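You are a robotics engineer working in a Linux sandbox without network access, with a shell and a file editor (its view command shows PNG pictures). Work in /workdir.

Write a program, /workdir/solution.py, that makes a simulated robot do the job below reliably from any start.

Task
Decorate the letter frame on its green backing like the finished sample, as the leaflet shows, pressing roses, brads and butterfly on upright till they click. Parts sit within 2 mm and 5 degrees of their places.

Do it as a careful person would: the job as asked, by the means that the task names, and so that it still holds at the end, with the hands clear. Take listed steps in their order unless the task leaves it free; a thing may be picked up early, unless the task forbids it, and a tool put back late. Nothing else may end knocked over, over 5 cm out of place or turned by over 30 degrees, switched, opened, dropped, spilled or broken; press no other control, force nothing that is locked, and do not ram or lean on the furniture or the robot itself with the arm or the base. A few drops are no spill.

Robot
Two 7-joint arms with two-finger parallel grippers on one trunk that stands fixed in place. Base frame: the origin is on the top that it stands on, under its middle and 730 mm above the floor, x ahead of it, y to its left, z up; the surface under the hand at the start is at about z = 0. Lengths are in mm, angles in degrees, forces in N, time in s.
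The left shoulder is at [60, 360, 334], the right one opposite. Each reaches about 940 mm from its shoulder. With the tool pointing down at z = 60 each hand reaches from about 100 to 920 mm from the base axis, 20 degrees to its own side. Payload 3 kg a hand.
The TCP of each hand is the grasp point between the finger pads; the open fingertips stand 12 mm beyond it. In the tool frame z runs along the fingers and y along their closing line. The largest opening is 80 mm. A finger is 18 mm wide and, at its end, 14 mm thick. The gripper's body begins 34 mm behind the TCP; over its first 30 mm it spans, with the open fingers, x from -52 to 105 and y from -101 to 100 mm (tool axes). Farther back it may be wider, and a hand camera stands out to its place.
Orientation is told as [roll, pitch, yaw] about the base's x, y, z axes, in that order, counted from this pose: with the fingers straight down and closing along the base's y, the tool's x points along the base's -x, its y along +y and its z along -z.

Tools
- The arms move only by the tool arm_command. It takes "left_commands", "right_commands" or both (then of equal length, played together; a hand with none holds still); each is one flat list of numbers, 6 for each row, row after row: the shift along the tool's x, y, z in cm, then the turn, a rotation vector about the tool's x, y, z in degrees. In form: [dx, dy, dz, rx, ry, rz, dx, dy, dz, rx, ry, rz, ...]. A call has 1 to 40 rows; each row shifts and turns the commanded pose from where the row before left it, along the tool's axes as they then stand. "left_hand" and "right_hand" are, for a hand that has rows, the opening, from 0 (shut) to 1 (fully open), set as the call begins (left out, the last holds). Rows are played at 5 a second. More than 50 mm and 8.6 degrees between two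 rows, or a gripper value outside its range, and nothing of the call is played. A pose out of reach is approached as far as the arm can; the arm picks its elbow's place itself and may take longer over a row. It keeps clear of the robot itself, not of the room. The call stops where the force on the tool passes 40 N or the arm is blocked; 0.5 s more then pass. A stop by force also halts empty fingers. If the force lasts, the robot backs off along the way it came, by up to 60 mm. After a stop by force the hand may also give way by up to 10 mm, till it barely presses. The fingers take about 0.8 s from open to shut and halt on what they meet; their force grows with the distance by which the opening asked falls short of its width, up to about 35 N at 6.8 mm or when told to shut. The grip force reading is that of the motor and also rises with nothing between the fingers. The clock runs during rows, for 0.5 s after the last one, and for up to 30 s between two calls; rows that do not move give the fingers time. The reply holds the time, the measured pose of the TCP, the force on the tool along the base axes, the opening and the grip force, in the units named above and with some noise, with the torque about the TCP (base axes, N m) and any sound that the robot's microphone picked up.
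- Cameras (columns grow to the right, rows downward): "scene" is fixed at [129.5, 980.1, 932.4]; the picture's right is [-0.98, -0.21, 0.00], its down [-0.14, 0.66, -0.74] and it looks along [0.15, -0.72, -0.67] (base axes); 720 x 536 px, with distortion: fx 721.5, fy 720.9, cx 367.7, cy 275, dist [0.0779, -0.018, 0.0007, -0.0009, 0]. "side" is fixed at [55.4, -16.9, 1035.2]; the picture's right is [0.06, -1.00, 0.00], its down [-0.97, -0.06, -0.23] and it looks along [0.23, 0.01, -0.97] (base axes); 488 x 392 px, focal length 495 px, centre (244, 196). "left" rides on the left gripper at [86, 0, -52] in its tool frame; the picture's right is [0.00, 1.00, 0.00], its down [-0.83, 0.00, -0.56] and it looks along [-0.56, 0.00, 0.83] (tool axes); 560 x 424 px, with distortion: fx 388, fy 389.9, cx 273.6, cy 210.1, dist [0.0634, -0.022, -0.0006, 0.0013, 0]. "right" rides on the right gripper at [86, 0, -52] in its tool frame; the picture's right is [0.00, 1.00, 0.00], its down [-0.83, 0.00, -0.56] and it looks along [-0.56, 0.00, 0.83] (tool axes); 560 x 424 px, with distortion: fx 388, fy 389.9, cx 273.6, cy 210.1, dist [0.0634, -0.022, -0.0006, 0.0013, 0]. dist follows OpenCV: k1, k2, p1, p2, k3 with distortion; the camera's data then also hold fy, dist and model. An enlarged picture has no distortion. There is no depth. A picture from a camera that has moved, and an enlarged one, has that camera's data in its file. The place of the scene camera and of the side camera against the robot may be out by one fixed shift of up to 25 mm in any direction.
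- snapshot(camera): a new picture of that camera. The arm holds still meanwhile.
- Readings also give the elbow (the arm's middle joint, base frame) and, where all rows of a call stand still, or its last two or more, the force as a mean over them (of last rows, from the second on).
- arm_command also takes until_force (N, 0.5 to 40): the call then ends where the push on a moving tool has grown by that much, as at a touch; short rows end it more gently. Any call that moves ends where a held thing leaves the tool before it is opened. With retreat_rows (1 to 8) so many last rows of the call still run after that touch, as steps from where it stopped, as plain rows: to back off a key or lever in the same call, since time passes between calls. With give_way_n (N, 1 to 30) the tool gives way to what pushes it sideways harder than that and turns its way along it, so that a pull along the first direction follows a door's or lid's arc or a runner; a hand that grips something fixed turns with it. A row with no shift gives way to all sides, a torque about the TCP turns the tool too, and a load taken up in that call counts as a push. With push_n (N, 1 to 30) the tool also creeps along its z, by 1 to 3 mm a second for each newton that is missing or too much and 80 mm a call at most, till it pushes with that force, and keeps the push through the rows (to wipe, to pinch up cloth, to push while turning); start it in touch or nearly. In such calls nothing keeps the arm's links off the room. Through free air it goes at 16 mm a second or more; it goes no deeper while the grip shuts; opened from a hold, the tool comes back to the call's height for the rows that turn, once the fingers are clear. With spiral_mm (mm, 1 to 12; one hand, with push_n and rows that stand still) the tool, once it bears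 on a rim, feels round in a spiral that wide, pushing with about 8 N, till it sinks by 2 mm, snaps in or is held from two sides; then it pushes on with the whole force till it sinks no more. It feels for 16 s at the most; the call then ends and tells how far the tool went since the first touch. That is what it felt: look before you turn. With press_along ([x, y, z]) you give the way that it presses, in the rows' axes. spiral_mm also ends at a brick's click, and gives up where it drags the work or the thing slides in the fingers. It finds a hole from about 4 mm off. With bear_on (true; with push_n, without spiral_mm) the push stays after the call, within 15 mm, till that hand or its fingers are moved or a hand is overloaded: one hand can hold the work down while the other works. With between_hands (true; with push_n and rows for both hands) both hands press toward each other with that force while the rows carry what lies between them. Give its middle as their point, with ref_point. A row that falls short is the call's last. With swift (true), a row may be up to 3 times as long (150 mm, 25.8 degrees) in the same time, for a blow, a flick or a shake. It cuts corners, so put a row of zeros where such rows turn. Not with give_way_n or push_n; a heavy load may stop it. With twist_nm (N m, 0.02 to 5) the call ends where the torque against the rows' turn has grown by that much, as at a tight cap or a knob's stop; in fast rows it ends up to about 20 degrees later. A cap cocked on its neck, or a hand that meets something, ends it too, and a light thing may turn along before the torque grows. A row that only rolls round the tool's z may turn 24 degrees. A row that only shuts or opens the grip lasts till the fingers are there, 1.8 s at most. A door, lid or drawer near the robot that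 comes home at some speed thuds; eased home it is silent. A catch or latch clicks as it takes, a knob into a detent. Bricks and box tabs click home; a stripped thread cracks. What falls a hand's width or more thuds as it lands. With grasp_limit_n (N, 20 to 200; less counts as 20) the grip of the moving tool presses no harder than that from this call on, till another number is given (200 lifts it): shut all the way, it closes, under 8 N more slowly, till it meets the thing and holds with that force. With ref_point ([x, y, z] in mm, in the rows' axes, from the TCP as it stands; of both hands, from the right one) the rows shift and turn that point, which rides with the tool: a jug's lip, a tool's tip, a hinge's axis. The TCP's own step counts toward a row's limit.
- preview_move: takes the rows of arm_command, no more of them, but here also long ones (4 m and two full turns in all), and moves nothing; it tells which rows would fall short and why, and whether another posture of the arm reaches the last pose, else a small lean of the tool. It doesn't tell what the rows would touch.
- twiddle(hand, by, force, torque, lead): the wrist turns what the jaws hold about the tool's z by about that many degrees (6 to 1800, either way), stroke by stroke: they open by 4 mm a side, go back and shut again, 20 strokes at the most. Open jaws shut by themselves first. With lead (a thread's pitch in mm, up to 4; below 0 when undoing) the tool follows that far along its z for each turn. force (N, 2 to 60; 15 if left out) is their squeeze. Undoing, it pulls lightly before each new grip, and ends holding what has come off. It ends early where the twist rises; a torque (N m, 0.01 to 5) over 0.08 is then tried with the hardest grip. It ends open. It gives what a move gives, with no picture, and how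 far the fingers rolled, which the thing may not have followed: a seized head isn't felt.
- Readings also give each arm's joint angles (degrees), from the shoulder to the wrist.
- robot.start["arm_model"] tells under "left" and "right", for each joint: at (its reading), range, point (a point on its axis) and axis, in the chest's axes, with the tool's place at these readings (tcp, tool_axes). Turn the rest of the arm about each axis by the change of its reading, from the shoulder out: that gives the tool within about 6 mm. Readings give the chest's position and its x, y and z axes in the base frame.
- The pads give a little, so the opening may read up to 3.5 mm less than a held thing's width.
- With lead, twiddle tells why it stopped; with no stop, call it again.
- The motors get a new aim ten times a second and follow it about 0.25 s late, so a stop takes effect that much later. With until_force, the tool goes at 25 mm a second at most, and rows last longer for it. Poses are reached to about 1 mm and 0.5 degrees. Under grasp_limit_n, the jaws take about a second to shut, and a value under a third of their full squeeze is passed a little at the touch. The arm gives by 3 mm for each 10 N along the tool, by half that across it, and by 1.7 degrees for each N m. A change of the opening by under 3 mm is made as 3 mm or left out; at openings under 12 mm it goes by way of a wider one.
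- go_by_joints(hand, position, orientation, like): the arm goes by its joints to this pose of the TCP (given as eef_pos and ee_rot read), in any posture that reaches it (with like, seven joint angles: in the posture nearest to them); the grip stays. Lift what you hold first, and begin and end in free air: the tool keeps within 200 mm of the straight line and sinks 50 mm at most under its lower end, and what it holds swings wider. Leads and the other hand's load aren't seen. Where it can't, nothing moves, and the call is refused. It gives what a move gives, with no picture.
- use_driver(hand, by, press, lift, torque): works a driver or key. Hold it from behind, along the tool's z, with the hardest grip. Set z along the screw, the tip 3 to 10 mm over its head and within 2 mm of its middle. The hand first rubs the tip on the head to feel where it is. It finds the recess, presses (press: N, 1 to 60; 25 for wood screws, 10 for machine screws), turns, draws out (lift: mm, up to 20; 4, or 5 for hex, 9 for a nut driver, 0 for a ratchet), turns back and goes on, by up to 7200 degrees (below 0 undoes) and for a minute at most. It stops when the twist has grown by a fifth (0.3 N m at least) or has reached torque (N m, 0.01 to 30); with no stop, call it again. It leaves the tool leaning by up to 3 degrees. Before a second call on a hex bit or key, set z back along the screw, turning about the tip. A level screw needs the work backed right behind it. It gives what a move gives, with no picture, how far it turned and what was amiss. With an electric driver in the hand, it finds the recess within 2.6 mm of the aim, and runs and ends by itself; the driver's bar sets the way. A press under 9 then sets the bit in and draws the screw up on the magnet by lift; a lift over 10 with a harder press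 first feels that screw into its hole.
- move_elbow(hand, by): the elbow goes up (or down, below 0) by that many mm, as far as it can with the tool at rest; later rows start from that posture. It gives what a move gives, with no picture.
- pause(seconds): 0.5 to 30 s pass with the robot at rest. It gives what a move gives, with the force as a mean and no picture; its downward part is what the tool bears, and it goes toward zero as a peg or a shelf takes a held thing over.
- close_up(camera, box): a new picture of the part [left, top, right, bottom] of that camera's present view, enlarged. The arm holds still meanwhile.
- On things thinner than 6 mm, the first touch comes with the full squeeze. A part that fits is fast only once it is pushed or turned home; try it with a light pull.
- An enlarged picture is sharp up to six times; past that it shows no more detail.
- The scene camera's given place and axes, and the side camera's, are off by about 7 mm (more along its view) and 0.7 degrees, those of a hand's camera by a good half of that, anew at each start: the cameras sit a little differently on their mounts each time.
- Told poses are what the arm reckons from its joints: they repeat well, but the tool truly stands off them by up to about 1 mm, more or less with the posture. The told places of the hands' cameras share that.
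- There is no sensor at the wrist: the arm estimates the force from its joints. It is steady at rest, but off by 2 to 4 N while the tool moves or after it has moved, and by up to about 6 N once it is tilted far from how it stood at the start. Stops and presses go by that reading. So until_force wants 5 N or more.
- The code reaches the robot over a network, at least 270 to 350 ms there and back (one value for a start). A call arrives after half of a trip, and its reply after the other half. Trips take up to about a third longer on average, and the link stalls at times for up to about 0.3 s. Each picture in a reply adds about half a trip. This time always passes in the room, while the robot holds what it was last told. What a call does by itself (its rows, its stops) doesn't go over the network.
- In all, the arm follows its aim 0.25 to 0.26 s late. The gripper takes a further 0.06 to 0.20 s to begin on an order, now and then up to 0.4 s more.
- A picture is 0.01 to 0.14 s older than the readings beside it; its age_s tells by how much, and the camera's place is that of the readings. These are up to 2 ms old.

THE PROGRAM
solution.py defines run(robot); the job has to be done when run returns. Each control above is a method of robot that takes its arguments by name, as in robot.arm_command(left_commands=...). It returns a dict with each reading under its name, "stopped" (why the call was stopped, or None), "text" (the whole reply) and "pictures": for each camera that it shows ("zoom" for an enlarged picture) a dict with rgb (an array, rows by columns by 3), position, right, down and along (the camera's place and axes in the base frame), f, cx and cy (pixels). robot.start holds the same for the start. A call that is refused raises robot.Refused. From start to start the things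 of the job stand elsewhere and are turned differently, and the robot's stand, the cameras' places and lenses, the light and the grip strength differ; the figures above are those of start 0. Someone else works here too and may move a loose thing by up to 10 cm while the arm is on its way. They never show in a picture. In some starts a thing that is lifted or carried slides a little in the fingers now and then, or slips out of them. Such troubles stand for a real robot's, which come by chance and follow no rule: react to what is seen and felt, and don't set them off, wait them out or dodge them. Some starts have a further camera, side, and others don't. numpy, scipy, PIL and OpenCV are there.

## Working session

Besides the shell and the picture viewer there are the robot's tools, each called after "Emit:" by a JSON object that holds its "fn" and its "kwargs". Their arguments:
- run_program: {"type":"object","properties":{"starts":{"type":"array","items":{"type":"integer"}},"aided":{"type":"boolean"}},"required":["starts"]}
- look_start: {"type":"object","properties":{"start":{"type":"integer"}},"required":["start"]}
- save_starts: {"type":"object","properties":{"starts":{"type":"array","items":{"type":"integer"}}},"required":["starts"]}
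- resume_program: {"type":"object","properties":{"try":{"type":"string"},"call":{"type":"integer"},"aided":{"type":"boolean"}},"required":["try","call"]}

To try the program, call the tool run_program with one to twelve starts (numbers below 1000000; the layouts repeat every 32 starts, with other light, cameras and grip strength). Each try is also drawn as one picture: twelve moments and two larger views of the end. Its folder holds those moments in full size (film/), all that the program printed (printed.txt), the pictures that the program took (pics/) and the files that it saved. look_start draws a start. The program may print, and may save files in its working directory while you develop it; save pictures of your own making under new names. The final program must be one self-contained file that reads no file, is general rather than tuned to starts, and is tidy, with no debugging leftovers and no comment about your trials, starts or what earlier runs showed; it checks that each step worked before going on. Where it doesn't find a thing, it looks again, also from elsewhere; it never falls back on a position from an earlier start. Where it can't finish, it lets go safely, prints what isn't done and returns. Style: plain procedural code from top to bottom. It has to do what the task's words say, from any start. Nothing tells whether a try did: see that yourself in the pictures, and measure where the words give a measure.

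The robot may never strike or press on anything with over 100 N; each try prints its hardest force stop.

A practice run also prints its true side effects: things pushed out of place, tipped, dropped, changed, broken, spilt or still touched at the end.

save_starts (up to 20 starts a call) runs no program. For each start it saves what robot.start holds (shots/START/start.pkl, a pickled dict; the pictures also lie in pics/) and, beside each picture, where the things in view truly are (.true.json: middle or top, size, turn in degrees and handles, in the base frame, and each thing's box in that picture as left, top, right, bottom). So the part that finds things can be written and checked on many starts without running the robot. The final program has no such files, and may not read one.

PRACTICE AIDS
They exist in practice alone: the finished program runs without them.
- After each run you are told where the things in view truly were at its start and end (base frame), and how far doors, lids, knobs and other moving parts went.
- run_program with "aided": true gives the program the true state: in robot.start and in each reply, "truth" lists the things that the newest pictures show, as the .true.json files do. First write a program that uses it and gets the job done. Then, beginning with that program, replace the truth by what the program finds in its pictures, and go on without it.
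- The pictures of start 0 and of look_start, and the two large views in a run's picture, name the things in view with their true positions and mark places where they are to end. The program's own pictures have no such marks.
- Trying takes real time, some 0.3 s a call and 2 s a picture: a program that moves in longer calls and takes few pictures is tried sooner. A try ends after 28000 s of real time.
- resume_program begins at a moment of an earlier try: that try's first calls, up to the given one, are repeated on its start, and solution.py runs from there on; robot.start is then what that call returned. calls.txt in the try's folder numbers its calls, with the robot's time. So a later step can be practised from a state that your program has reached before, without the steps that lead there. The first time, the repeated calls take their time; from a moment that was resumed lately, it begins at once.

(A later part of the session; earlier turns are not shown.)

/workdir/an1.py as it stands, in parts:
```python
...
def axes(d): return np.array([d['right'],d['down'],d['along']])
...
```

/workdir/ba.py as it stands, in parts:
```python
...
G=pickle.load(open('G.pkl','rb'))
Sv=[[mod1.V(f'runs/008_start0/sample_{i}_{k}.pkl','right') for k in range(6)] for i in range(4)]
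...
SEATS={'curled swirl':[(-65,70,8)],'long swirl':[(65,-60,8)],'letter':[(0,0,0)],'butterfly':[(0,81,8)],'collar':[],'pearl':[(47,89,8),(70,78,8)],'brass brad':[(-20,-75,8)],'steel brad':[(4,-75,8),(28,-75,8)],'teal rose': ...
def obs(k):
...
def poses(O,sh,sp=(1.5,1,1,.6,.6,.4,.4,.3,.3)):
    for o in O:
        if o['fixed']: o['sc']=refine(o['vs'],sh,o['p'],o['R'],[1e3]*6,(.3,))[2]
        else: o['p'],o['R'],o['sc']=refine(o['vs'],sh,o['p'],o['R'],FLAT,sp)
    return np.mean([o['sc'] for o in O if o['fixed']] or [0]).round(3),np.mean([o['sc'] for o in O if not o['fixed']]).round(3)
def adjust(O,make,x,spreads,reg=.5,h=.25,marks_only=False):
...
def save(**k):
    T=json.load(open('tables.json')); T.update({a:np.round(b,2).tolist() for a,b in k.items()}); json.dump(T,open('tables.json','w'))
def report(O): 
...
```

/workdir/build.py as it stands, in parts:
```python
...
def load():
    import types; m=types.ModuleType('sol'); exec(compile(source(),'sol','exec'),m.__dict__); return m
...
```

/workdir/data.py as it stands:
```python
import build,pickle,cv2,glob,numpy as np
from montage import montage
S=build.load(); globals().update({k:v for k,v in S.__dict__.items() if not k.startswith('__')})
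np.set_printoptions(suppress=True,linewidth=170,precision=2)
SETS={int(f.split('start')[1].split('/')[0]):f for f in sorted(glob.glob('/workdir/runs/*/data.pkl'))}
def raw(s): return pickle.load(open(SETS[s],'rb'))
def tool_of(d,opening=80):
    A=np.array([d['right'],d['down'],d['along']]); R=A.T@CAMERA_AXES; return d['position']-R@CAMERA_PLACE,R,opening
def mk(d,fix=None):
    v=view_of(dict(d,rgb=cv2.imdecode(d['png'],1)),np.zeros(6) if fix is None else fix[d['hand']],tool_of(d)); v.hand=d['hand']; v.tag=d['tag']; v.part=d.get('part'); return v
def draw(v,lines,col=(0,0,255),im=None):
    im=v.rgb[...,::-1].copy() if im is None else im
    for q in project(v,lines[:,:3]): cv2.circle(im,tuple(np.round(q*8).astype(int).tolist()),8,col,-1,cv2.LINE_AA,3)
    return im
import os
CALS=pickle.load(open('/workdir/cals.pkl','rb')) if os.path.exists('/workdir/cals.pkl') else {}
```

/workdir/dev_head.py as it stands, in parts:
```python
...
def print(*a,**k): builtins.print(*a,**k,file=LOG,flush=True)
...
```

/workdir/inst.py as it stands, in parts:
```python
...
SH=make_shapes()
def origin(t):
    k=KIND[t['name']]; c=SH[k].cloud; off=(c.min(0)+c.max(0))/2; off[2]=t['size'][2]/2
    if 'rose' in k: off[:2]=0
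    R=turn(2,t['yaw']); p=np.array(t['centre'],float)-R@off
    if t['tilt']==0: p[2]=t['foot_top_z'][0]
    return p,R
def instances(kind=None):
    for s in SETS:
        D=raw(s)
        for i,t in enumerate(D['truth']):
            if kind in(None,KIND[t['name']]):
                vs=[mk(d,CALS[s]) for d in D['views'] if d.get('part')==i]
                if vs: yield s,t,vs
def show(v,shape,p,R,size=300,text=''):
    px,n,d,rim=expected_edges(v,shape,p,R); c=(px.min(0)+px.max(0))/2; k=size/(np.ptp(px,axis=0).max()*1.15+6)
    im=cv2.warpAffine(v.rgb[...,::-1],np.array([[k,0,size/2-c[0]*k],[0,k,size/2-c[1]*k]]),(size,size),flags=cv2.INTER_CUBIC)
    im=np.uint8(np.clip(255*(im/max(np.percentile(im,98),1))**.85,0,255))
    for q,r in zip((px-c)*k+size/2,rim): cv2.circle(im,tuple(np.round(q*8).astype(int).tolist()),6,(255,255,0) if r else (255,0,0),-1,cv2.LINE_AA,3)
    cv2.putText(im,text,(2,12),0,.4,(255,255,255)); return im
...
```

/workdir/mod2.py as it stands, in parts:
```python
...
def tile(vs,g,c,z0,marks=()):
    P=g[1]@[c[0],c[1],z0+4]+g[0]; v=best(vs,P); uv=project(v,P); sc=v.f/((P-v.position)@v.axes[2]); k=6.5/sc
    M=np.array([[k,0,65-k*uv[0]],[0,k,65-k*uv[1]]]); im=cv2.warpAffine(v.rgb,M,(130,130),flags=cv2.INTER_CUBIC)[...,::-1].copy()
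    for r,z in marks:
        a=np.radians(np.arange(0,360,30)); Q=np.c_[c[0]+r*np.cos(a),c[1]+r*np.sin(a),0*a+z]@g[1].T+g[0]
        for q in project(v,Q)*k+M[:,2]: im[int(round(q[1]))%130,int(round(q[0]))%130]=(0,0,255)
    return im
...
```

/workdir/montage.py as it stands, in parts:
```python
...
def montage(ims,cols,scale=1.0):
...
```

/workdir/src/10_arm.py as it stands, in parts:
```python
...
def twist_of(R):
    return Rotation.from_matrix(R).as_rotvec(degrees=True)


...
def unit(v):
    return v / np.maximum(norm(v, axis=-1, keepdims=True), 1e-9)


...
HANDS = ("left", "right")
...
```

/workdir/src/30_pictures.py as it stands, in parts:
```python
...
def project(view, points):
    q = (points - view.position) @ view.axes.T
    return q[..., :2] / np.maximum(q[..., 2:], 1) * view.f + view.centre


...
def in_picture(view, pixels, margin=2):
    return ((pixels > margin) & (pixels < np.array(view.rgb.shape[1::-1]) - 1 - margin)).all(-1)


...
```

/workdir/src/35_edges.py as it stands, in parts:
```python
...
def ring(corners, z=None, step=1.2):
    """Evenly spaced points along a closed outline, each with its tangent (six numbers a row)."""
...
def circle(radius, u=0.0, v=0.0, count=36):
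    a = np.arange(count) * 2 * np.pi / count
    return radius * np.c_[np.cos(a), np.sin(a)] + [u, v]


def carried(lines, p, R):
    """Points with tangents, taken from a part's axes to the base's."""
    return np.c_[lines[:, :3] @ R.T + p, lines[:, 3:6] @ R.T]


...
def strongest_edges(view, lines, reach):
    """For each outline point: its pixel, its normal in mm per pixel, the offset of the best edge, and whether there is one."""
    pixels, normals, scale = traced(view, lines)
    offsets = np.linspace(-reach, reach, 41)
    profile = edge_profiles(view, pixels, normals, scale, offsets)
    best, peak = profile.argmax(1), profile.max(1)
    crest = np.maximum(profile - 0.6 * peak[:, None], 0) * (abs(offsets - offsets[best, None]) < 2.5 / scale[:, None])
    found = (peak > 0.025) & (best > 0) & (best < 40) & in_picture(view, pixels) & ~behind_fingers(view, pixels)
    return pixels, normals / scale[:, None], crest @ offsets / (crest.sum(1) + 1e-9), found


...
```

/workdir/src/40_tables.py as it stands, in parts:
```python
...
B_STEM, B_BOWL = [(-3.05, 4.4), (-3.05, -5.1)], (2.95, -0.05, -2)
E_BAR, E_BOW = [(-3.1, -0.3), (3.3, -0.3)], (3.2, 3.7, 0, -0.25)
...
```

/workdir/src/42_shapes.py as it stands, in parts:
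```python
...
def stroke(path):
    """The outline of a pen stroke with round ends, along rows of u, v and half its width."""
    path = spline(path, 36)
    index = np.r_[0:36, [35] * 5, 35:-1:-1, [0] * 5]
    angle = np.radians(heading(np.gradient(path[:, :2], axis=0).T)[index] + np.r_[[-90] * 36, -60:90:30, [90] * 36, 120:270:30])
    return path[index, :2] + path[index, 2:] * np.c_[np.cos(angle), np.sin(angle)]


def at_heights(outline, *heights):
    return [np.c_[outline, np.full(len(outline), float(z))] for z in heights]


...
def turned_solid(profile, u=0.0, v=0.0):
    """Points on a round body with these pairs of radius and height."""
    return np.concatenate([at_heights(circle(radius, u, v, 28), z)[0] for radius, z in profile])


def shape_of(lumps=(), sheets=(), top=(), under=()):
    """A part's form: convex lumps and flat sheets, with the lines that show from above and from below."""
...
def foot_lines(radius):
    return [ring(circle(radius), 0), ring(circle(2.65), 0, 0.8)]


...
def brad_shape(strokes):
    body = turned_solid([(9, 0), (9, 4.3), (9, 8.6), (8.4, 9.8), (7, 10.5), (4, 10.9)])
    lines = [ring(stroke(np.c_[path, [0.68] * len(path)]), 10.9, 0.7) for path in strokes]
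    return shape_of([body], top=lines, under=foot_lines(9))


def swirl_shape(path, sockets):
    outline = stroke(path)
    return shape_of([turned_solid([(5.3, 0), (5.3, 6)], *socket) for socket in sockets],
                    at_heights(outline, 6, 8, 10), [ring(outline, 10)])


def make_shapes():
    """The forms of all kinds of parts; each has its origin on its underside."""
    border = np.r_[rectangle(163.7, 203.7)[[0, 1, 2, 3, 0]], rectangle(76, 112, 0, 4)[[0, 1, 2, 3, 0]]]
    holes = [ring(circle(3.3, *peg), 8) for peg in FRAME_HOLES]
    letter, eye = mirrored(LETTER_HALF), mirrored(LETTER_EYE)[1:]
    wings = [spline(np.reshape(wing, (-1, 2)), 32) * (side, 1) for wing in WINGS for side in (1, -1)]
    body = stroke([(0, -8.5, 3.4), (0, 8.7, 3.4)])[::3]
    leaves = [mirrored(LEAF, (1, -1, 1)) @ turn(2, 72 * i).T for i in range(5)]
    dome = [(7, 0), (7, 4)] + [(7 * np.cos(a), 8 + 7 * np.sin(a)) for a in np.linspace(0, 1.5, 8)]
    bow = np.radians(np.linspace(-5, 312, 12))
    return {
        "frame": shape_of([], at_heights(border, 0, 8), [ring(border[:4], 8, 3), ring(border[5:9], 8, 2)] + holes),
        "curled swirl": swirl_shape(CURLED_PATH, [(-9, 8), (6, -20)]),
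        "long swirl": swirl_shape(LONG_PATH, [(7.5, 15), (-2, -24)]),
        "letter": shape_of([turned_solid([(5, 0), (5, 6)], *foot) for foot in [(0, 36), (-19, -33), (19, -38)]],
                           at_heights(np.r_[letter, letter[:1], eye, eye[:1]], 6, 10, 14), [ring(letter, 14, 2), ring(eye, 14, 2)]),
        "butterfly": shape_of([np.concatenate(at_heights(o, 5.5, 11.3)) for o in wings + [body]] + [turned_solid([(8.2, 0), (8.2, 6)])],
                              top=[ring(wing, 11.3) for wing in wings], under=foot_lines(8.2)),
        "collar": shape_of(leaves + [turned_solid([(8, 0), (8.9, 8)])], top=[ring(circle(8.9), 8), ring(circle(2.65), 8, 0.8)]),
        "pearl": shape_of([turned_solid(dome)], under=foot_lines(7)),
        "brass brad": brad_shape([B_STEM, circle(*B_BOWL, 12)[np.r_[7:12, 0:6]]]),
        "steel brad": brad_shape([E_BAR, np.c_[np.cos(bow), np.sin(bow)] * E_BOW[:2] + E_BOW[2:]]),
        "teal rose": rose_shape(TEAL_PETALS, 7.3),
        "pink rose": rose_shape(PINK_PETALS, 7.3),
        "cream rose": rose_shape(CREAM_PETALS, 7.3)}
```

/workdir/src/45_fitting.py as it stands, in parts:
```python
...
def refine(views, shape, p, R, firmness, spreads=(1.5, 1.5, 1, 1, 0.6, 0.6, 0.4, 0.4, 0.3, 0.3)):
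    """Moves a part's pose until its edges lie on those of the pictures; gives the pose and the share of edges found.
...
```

View /workdir/v/a.png

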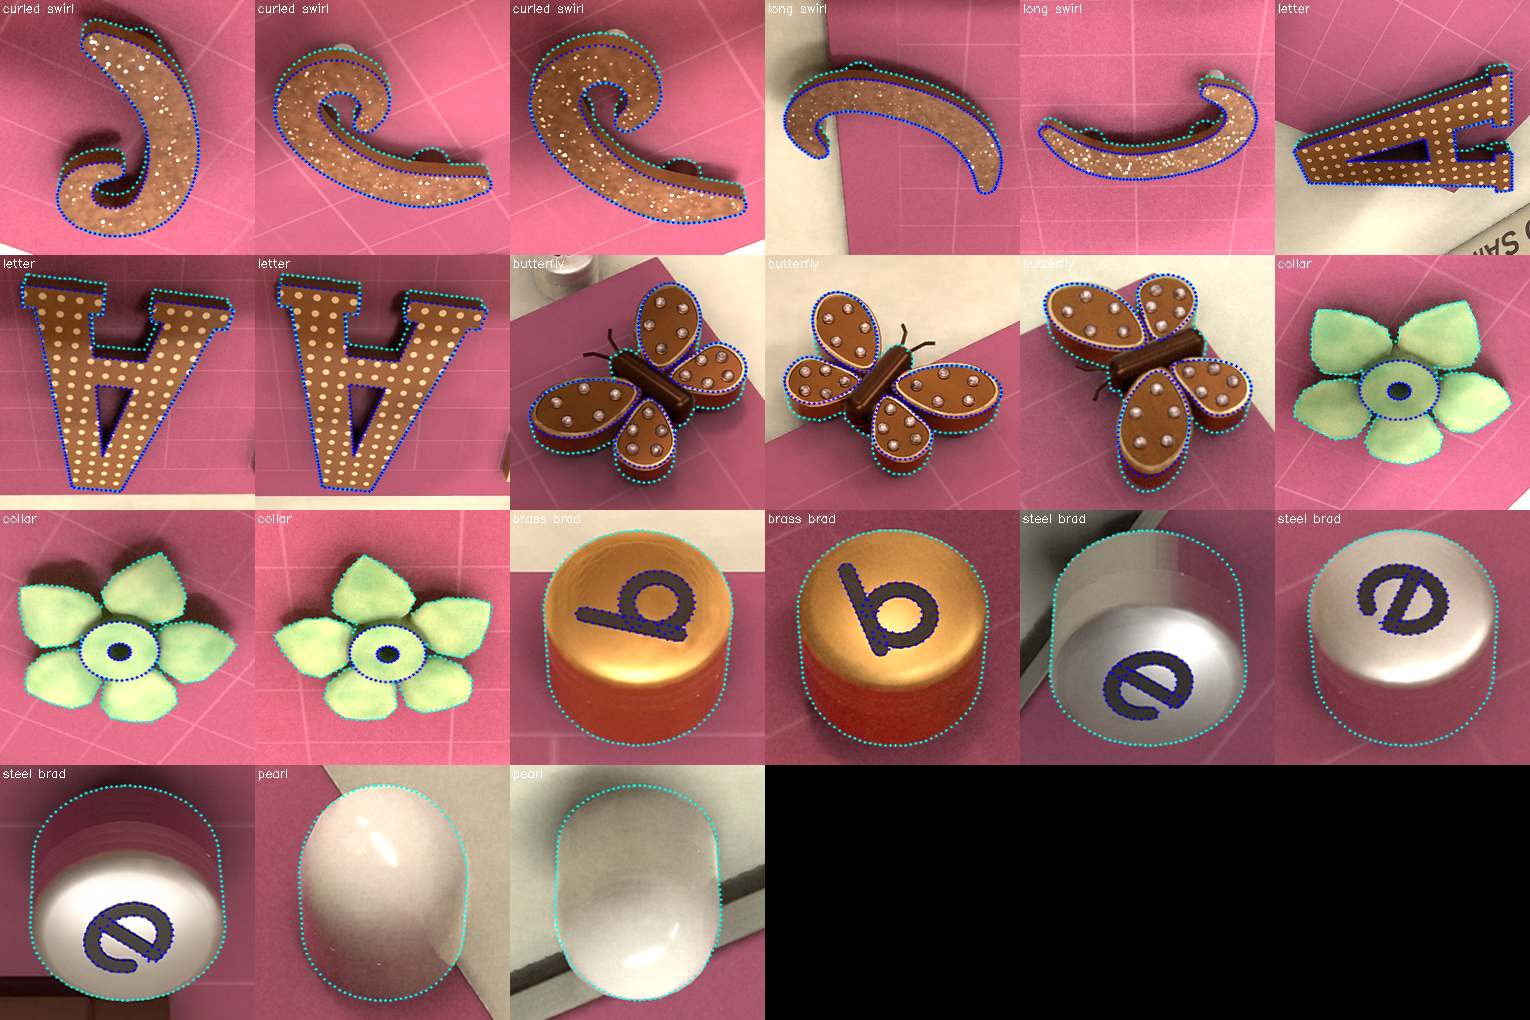

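```bash
cd /workdir && python3 - <<'E'
import json
T=json.load(open('tables.json'))
T['LEAF'][-1][1]=0.3; T['B_STEM']=[[-2.9,4.5],[-2.9,-4.6]]; T['B_BOWL']=[2.8,0,-1.75]; T['E_BAR']=[[-3.1,0],[3.1,0]]; T['E_BOW']=[3.1,3.6,0,0]
json.dump(T,open('tables.json','w'))
s=open('src/42_shapes.py').read()
s=s.replace("[(9, 0), (9, 4.3), (9, 8.6), (8.4, 9.8), (7, 10.5), (4, 10.9)]","[(8.9, 0), (8.9, 5), (8.9, 9.6), (8.2, 10.3), (6, 10.9)]").replace("[0.68] * len(path)]), 10.9","[0.74] * len(path)]), 11.2").replace("foot_lines(9)","foot_lines(8.9)")
s=s.replace("(5.3, 0), (5.3, 6)","(4.8, 0), (4.8, 6)").replace("at_heights(outline, 6, 8, 10)","at_heights(outline, 5.7, 8, 10)")
s=s.replace("6, 10, 14), [ring(letter, 14, 2), ring(eye, 14, 2)]","6.2, 10, 13.5),\n                           [ring(letter, 13.5, 2), ring(eye, 13.5, 2)]")
s=s.replace("at_heights(o, 5.5, 11.3)) for o in wings + [body]]","at_heights(wing, 5, 11.7)) for wing in wings] + [body]").replace("ring(wing, 11.3)","ring(wing, 11.7)")
s=s.replace("body = stroke([(0, -8.5, 3.4), (0, 8.7, 3.4)])[::3]","body = np.concatenate(at_heights(stroke([(0, -8.8, 3.4), (0, 8.8, 3.4)])[::3], 8, 12.7))")
s=s.replace("circle(2.65)","circle(2.55)").replace("8 + 7 * np.sin(a)","8.2 + 7.2 * np.sin(a)")
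s=s.replace('''brad_shape([B_STEM, circle(*B_BOWL, 12)[np.r_[7:12, 0:6]]])''','''brad_shape([[(-2.9, 4.5), (-2.9, -4.6)], circle(2.8, 0, -1.75, 12)[np.r_[7:12, 0:6]]])''')
s=s.replace('''brad_shape([E_BAR, np.c_[np.cos(bow), np.sin(bow)] * E_BOW[:2] + E_BOW[2:]])''','''brad_shape([[(-3.1, 0), (3.1, 0)], np.c_[3.1 * np.cos(bow), 3.6 * np.sin(bow)]])''').replace("np.linspace(-5, 312, 12)","np.linspace(-3, 314, 12)")
open('src/42_shapes.py','w').write(s)
s=open('mktab.py').read()
s='\n'.join(l for l in s.split('\n') if 'B_STEM' not in l and 'E_BAR' not in l); open('mktab.py','w').write(s)
E
python3 mktab.py; cat > t1.py <<'E'
from ba import *
T=json.load(open('tables.json'))
for k,name,sock in(('curled swirl','CURLED_PATH',[-9,8,6,-20]),('long swirl','LONG_PATH',[7.5,15,-2,-24])):
    O=obs(k); poses(O,SH[k],(3,2,1.5,1,1,.6,.6,.4))
    o=stroke(T[name])
    def m(x): return shape_of([turned_solid([(x[4],0),(x[4],6)],*s) for s in x[:4].reshape(2,2)],at_heights(o,5.7,8,10),[ring(o,10)])
    print(k,adjust([a for a in O if not a['fixed']],m,np.r_[sock,4.8],(.8,.5,.4,.3,.3),.3), adjust([a for a in O if a['fixed']],m,np.r_[sock,4.8],(.8,.5,.4,.3,.3),.3))
    for a in O[:4]:
        p,R,sc=refine(a['vs'],SH[k],a['p'],a['R'],[.1,.1,.1,.1,.1,.1],(.5,.4,.3,.3)); print('  ',(p-a['p'])@a['R'],twist_of(a['R'].T@R),sc)
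E
python3 t1.py
cat > t2.py <<'E'
from inst import *
ims=[]
for s,ks in((45,(0,1,2)),(52,(0,4,5))):
    D=raw(s); sv=[mk(d,CALS[s]) for d in D['views'] if d['tag']=='survey']; A=[];B=[]
    for k in ks:
        v=sv[k]; bg=np.log(cv2.medianBlur(v.rgb,61).astype(np.float32)+20); d=v.tones-bg; l=d.mean(2); c=norm(d-l[...,None],axis=2)
        sc=np.hypot(l,3*c); A.append(v.rgb[...,::-1]); B.append(cv2.applyColorMap(np.uint8(np.clip(np.sqrt(sc)*300,0,255)),cv2.COLORMAP_JET))
    ims+=A+B
cv2.imwrite('v/a.png',montage(ims,3,.8))
E
python3 t2.py
```

```text
curled swirl [ -8.9    8.5    5.31 -19.62   4.54] [ -9.1    7.64   6.1  -19.93   4.62]
   [ 0.36 -0.44  1.7 ] [0.12 0.77 0.68] 0.8905627876986608
   [0.65 0.09 1.76] [-0.6  -0.06  1.05] 0.871488103578152
   [-0.15 -0.38  1.5 ] [ 1.11 -0.1   1.26] 0.8596348177769366
   [ 1.35 -0.47  1.72] [0.14 0.17 0.77] 0.8948331025124014
long swirl [  7.31  15.31  -1.23 -23.48   4.65] [  7.38  14.98  -2.16 -23.83   4.64]
   [-0.34  0.18  0.87] [ 0.07  0.28 -0.06] 0.7761363869040824
   [-0.46  0.82  1.01] [ 0.03  0.31 -0.04] 0.7090348150046886
   [-0.59  0.17  0.69] [-0.02  0.02 -0.02] 0.8285626104887982
   [0.03 0.29 1.01] [ 0.24  0.96 -0.17] 0.7785780143100695
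numpy/_core/fromnumeric.py:3860: RuntimeWarning: Mean of empty slice.
  return _methods._mean(a, axis=axis, dtype=dtype,
numpy/_core/_methods.py:144: RuntimeWarning: invalid value encountered in scalar divide
  ret = ret.dtype.type(ret / rcount)
```

View /workdir/v/a.png

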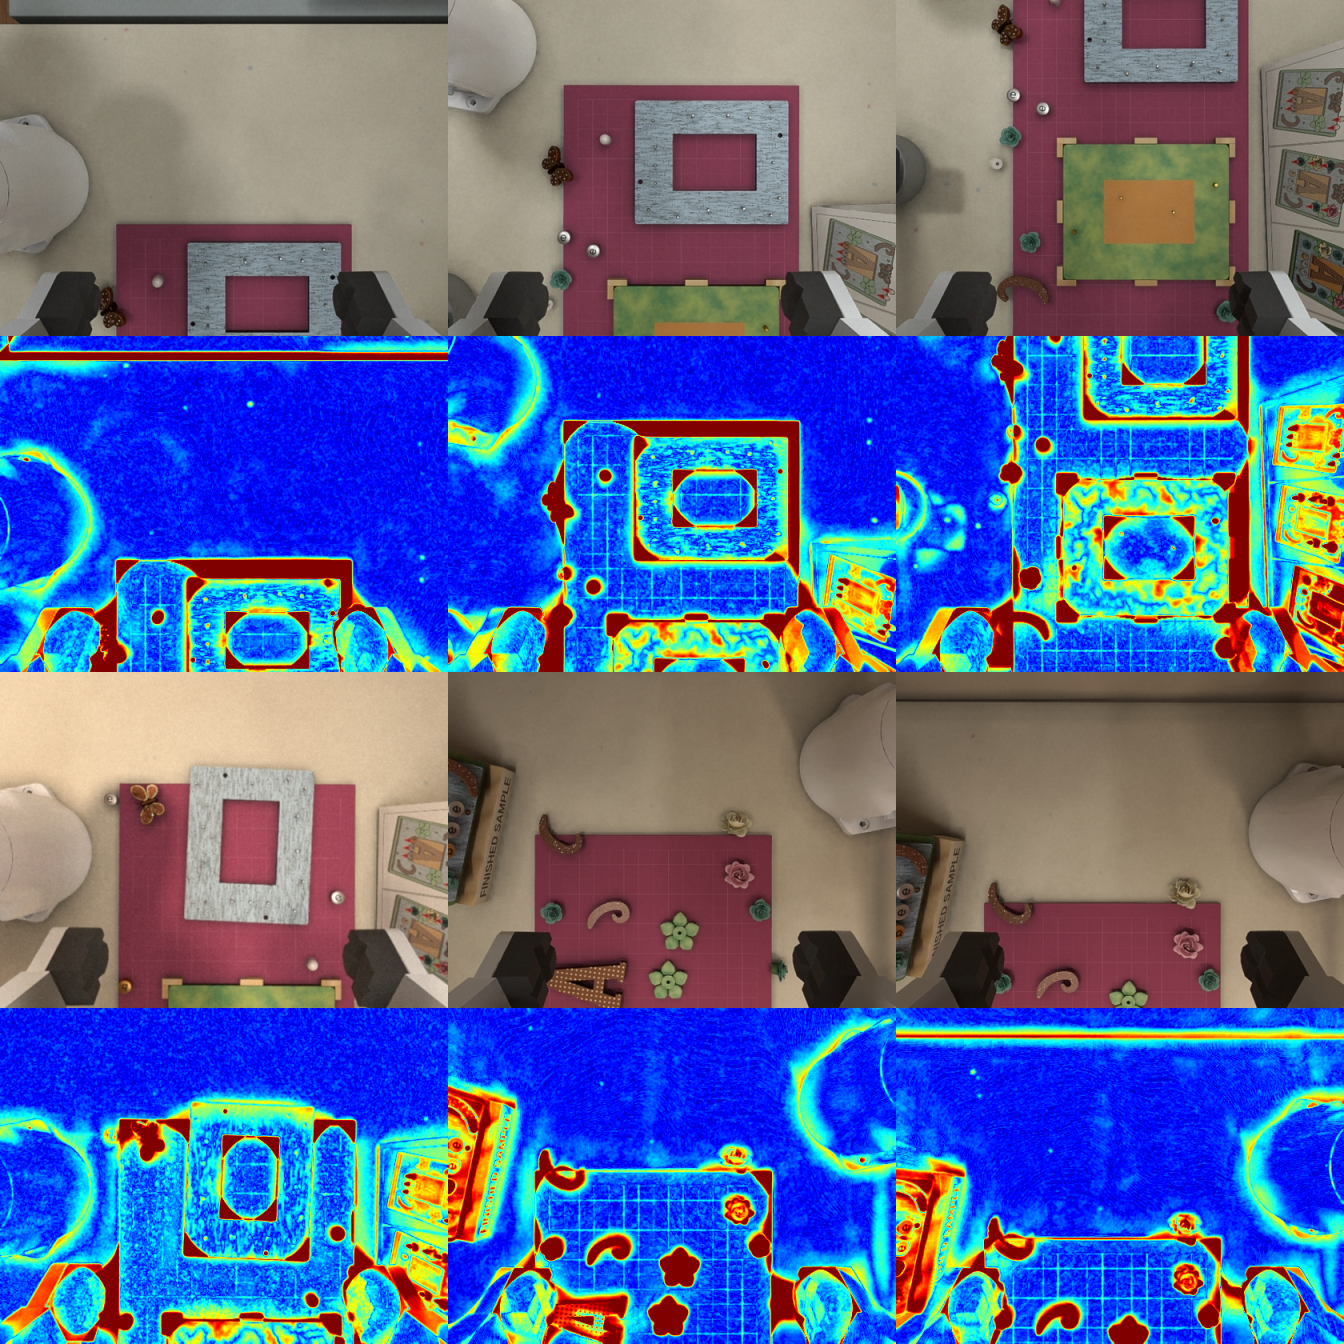

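```bash
cd /workdir && cat > t1.py <<'E'
from ba import *
import copy
T=json.load(open('tables.json'))
for k in SH:
    if k in('frame','collar'): continue
    for seat in SEATS[k]:
        vs=[]
        for i in range(4):
            p,R=G['sample'][i]
            for v in Sv[i]:
                if in_picture(v,project(v,SH[k].cloud@R.T+p+R@seat)).mean()>.3:
                    w=copy.copy(v); w.position=(v.position-p)@R-seat; w.axes=v.axes@R; vs.append(w)
        p,R,sc=refine(vs,SH[k],np.zeros(3),np.eye(3),[0,0,0,30,30,0],(.6,.5,.4,.3,.3,.25,.25,.25)); print(k,p,twist_of(R)[2].round(2),round(sc,2))
    if 'swirl' in k:
        n=k.split()[0].upper()+'_PATH'; P=np.array(T[n]); P[:,:2]=P[:,:2]@R[:2,:2].T+p[:2]; save(**{n:P})
E
python3 t1.py; python3 mktab.py
cat > t2.py <<'E'
from inst import *
ims=[]
for s,ks in((45,(1,2)),(52,(4,)),(34,(1,4)),(56,(1,))):
    D=raw(s); sv=[mk(d,CALS[s]) for d in D['views'] if d['tag']=='survey']
    for k in ks:
        v=sv[k]; gx,gy=v.slopes; m=np.sqrt((gx*gx+gy*gy).sum(2))[...,None]; w=1/np.sqrt(m**2+(2*v.grain)**2); gx=gx*w;gy=gy*w
        a,b,c=(cv2.GaussianBlur(q.sum(2),(0,0),5) for q in(gx*gx,gx*gy,gy*gy))
        sc=(a+c)/2-np.hypot((a-c)/2,b); im=cv2.applyColorMap(np.uint8(np.clip(sc*900,0,255)),cv2.COLORMAP_JET); print(v.grain)
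        for t in D['truth']: cv2.circle(im,tuple(project(v,np.array(t['centre'],float)).astype(int).tolist()),2,(255,255,255),-1)
        ims.append(cv2.addWeighted(im,.75,v.rgb[...,::-1].copy(),.4,0))
cv2.imwrite('v/a.png',montage(ims,3,.85))
E
python3 t2.py
```

```text
curled swirl [ 0.15 -0.06  0.2 ] 0.38 0.81
long swirl [-0.04  0.02  0.06] 0.04 0.75
letter [-0.04 -0.13 -0.03] 0.05 0.71
butterfly [ 0.04 -0.23  0.08] -0.03 0.69
pearl [-0.03 -0.04  0.21] 0.62 0.75
pearl [-0.03 -0.05  0.31] -3.61 0.82
brass brad [ 0.03 -0.03  0.11] 0.27 0.79
steel brad [-0.01 -0.03  0.13] 0.38 0.74
steel brad [-0.02 -0.02  0.13] 0.87 0.76
teal rose [ 0.04 -0.02  0.11] 0.0 0.62
teal rose [-0.05  0.    0.12] -0.01 0.66
teal rose [0.02 0.03 0.02] 0.01 0.66
pink rose [-0.07 -0.02  0.18] -0.0 0.7
cream rose [0.   0.02 0.09] -0.01 0.74
0.017850649
0.02239098
0.017316055
0.016151033
0.020280853
0.024115864
```

View /workdir/v/a.png

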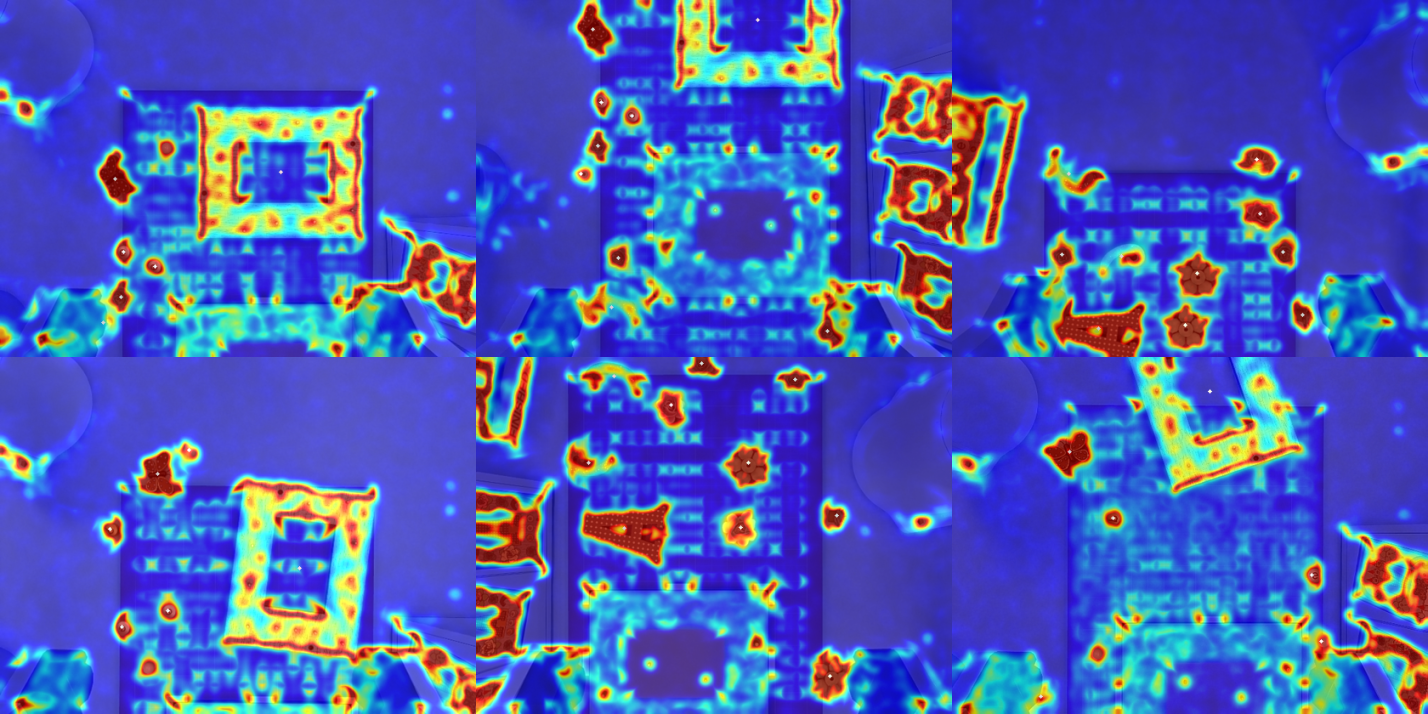

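```bash
cd /workdir && python3 - <<'E'
import json,numpy as np
T=json.load(open('tables.json')); W=np.array(T['WINGS']).reshape(2,-1,2); W[:,:,1]-=.2; T['WINGS']=W.reshape(2,-1).round(2).tolist(); json.dump(T,open('tables.json','w'))
E
python3 mktab.py
cat > t2.py <<'E'
from inst import *
ims=[]
def seg(a,b,n=12): return np.c_[np.linspace(a,b,n),np.tile(unit(np.subtract(b,a)*1.),(n,1))]
for s,h,k in((45,'left',0),(52,'right',1),(34,'right',2)):
    D=raw(s); d=[d for d in D['views'] if d['tag']=='cal' and d['hand']==h][k]; v=mk(d,CALS[s]); p,R,o=tool_of(d)
    im=cv2.resize(np.uint8(np.clip(255*(v.rgb[300:420,380:545,::-1]/200)**.7,0,255)),None,fx=3,fy=3,interpolation=cv2.INTER_CUBIC); ims.append(im.copy())
    L=np.r_[seg((8.3,41,10.5),(8.3,53,10.5)),seg((9,49.5,-8),(9,49.5,8)),seg((9,54,-8),(9,54,8)),seg((9,41,-8.5),(9,49,-8.5)),seg((-9,41,-8.5),(-9,49,-8.5))]
    for q in (project(v,carried(L,p,R)[:,:3])-[380,300]+.5)*3-.5: cv2.circle(im,tuple(np.round(q*8).astype(int).tolist()),8,(255,255,0),-1,cv2.LINE_AA,3)
    ims.append(im)
cv2.imwrite('v/a.png',montage(ims[::2]+ims[1::2],3))
E
python3 t2.py
```

```text
(no output)
```

View /workdir/v/a.png

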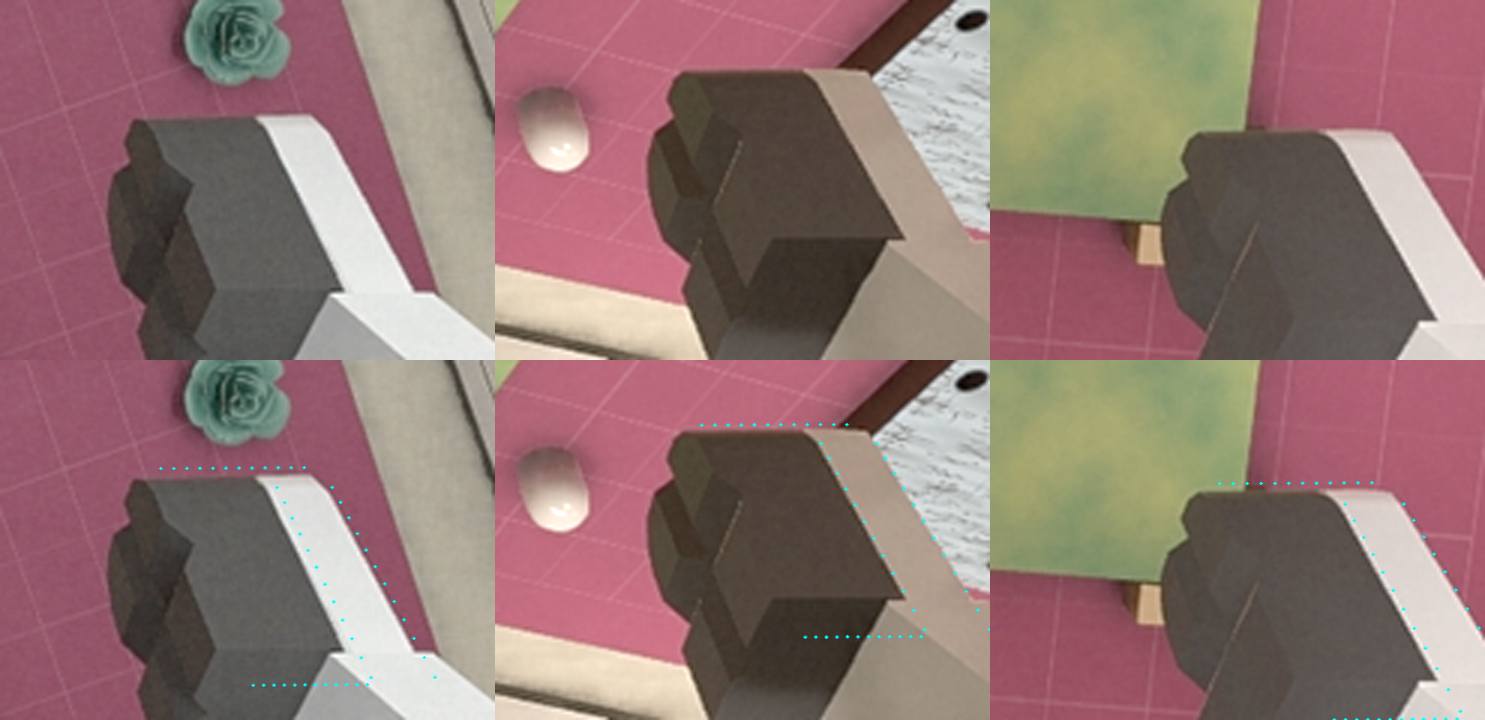

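```bash
cd /workdir && cat > t2.py <<'E'
from inst import *
def seg(a,b,n=10): return np.c_[np.linspace(a,b,n),np.tile(unit(np.subtract(b,a)*1.),(n,1))]
def FL(c): return np.concatenate([seg(a,b) for s in(1,-1) for a,b in(((8.3,s*42,c[0]),(8.3,s*52,c[0])),((9,s*c[1],-3),(9,s*c[1],7)),((9,s*c[2],-3),(9,s*c[2],7)))])
A=[]
for s in SETS:
    D=raw(s)
    for h in HANDS:
        m=np.array([3.58,-.05,2.44]) if (s,h)==(39,'left') else np.array([.42,0,.12]); o=[]
        for d in D['views']:
            if d['tag']=='cal' and d['hand']==h:
                v=mk(d,CALS[s]); p,R,_=tool_of(d); p=p-R@m
                px,n,off,ok=strongest_edges(v,carried(FL([10,49.3,53.8]),p,R),1.8); o.append(np.where(ok,off,np.nan))
        r=np.nanmedian(np.array(o).reshape(len(o),6,10),(0,2)); A.append(r); print(s,h,r,np.nanstd(np.nanmedian(np.array(o).reshape(len(o),6,10),2),0))
print(np.mean(A,0),np.std(A,0))
E
python3 t2.py
```

```text
34 left [nan nan nan nan nan nan] [nan nan nan nan nan nan]
34 right [nan nan nan nan nan nan] [nan nan nan nan nan nan]
45 left [nan nan nan nan nan nan] [nan nan nan nan nan nan]
45 right [nan nan nan nan nan nan] [nan nan nan nan nan nan]
39 left [nan nan nan nan nan nan] [nan nan nan nan nan nan]
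39 right [nan nan nan nan nan nan] [nan nan nan nan nan nan]
52 left [nan nan nan nan nan nan] [nan nan nan nan nan nan]
52 right [nan nan nan nan nan nan] [nan nan nan nan nan nan]
56 left [nan nan nan nan nan nan] [nan nan nan nan nan nan]
56 right [nan nan nan nan nan nan] [nan nan nan nan nan nan]
60 left [nan nan nan nan nan nan] [nan nan nan nan nan nan]
60 right [nan nan nan nan nan nan] [nan nan nan nan nan nan]
[nan nan nan nan nan nan] [nan nan nan nan nan nan]/workdir/t2.py:13: RuntimeWarning: All-NaN slice encountered
  r=np.nanmedian(np.array(o).reshape(len(o),6,10),(0,2)); A.append(r); print(s,h,r,np.nanstd(np.nanmedian(np.array(o).reshape(len(o),6,10),2),0))
numpy/lib/_nanfunctions_impl.py:2015: RuntimeWarning: Degrees of freedom <= 0 for slice.
  var = nanvar(a, axis=axis, dtype=dtype, out=out, ddof=ddof,
```

```bash
cd /workdir && sed -i 's/ & in_picture(view, pixels) & ~behind_fingers(view, pixels)$/ \& in_picture(view, pixels)/' src/35_edges.py && grep -n "found = (peak" src/35_edges.py && python3 t2.py 2>&1 | grep -v Warn
```

```text
56:    found = (peak > 0.025) & (best > 0) & (best < 40) & in_picture(view, pixels)
34 left [-0.71 -0.54 -0.08  0.7   0.01 -0.22] [0.05 0.01 0.45 0.06 0.01 0.05]
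34 right [-0.13  0.02  0.25  0.1   0.35 -0.06] [0.03 0.01 0.04 0.03 0.02 0.07]
45 left [ 0.03 -0.43 -0.01  0.42  0.03 -0.26] [0.02 0.01 0.08 0.05 0.01 0.03]
45 right [ 0.15  0.14  0.32  0.03  0.18 -0.18] [0.11 0.   0.03 0.01 0.02 0.04]
39 left [ 0.69 -0.83 -0.56 -0.07 -0.5  -0.7 ] [0.02 0.03 0.08 0.05 0.02 0.06]
39 right [ 0.05 -0.85 -0.51  0.25 -0.29 -0.69] [0.05 0.01 0.05 0.04 0.02 0.08]
52 left [-0.58 -0.21  0.25  0.22  0.2  -0.11] [0.03 0.01 0.07 0.02 0.01 0.06]
52 right [-0.25  0.21  0.48  0.3   0.25 -0.15] [0.05 0.01 0.07 0.01 0.01 0.08]
56 left [-0.27 -0.36  0.    0.16 -0.01 -0.18] [0.03 0.01 0.41 0.02 0.01 0.05]
56 right [ 0.06 -0.14  0.14 -0.36  0.21 -0.13] [0.03 0.01 0.04 0.03 0.02 0.07]
60 left [-0.22  0.33  0.7   0.35  0.41  0.13] [0.04 0.01 0.2  0.08 0.02 0.03]
60 right [-0.11 -0.05  0.27 -0.    0.8   0.31] [0.03 0.01 0.02 0.03 0.02 0.09]
[-0.11 -0.23  0.11  0.18  0.14 -0.19] [0.34 0.37 0.35 0.26 0.32 0.27]
```

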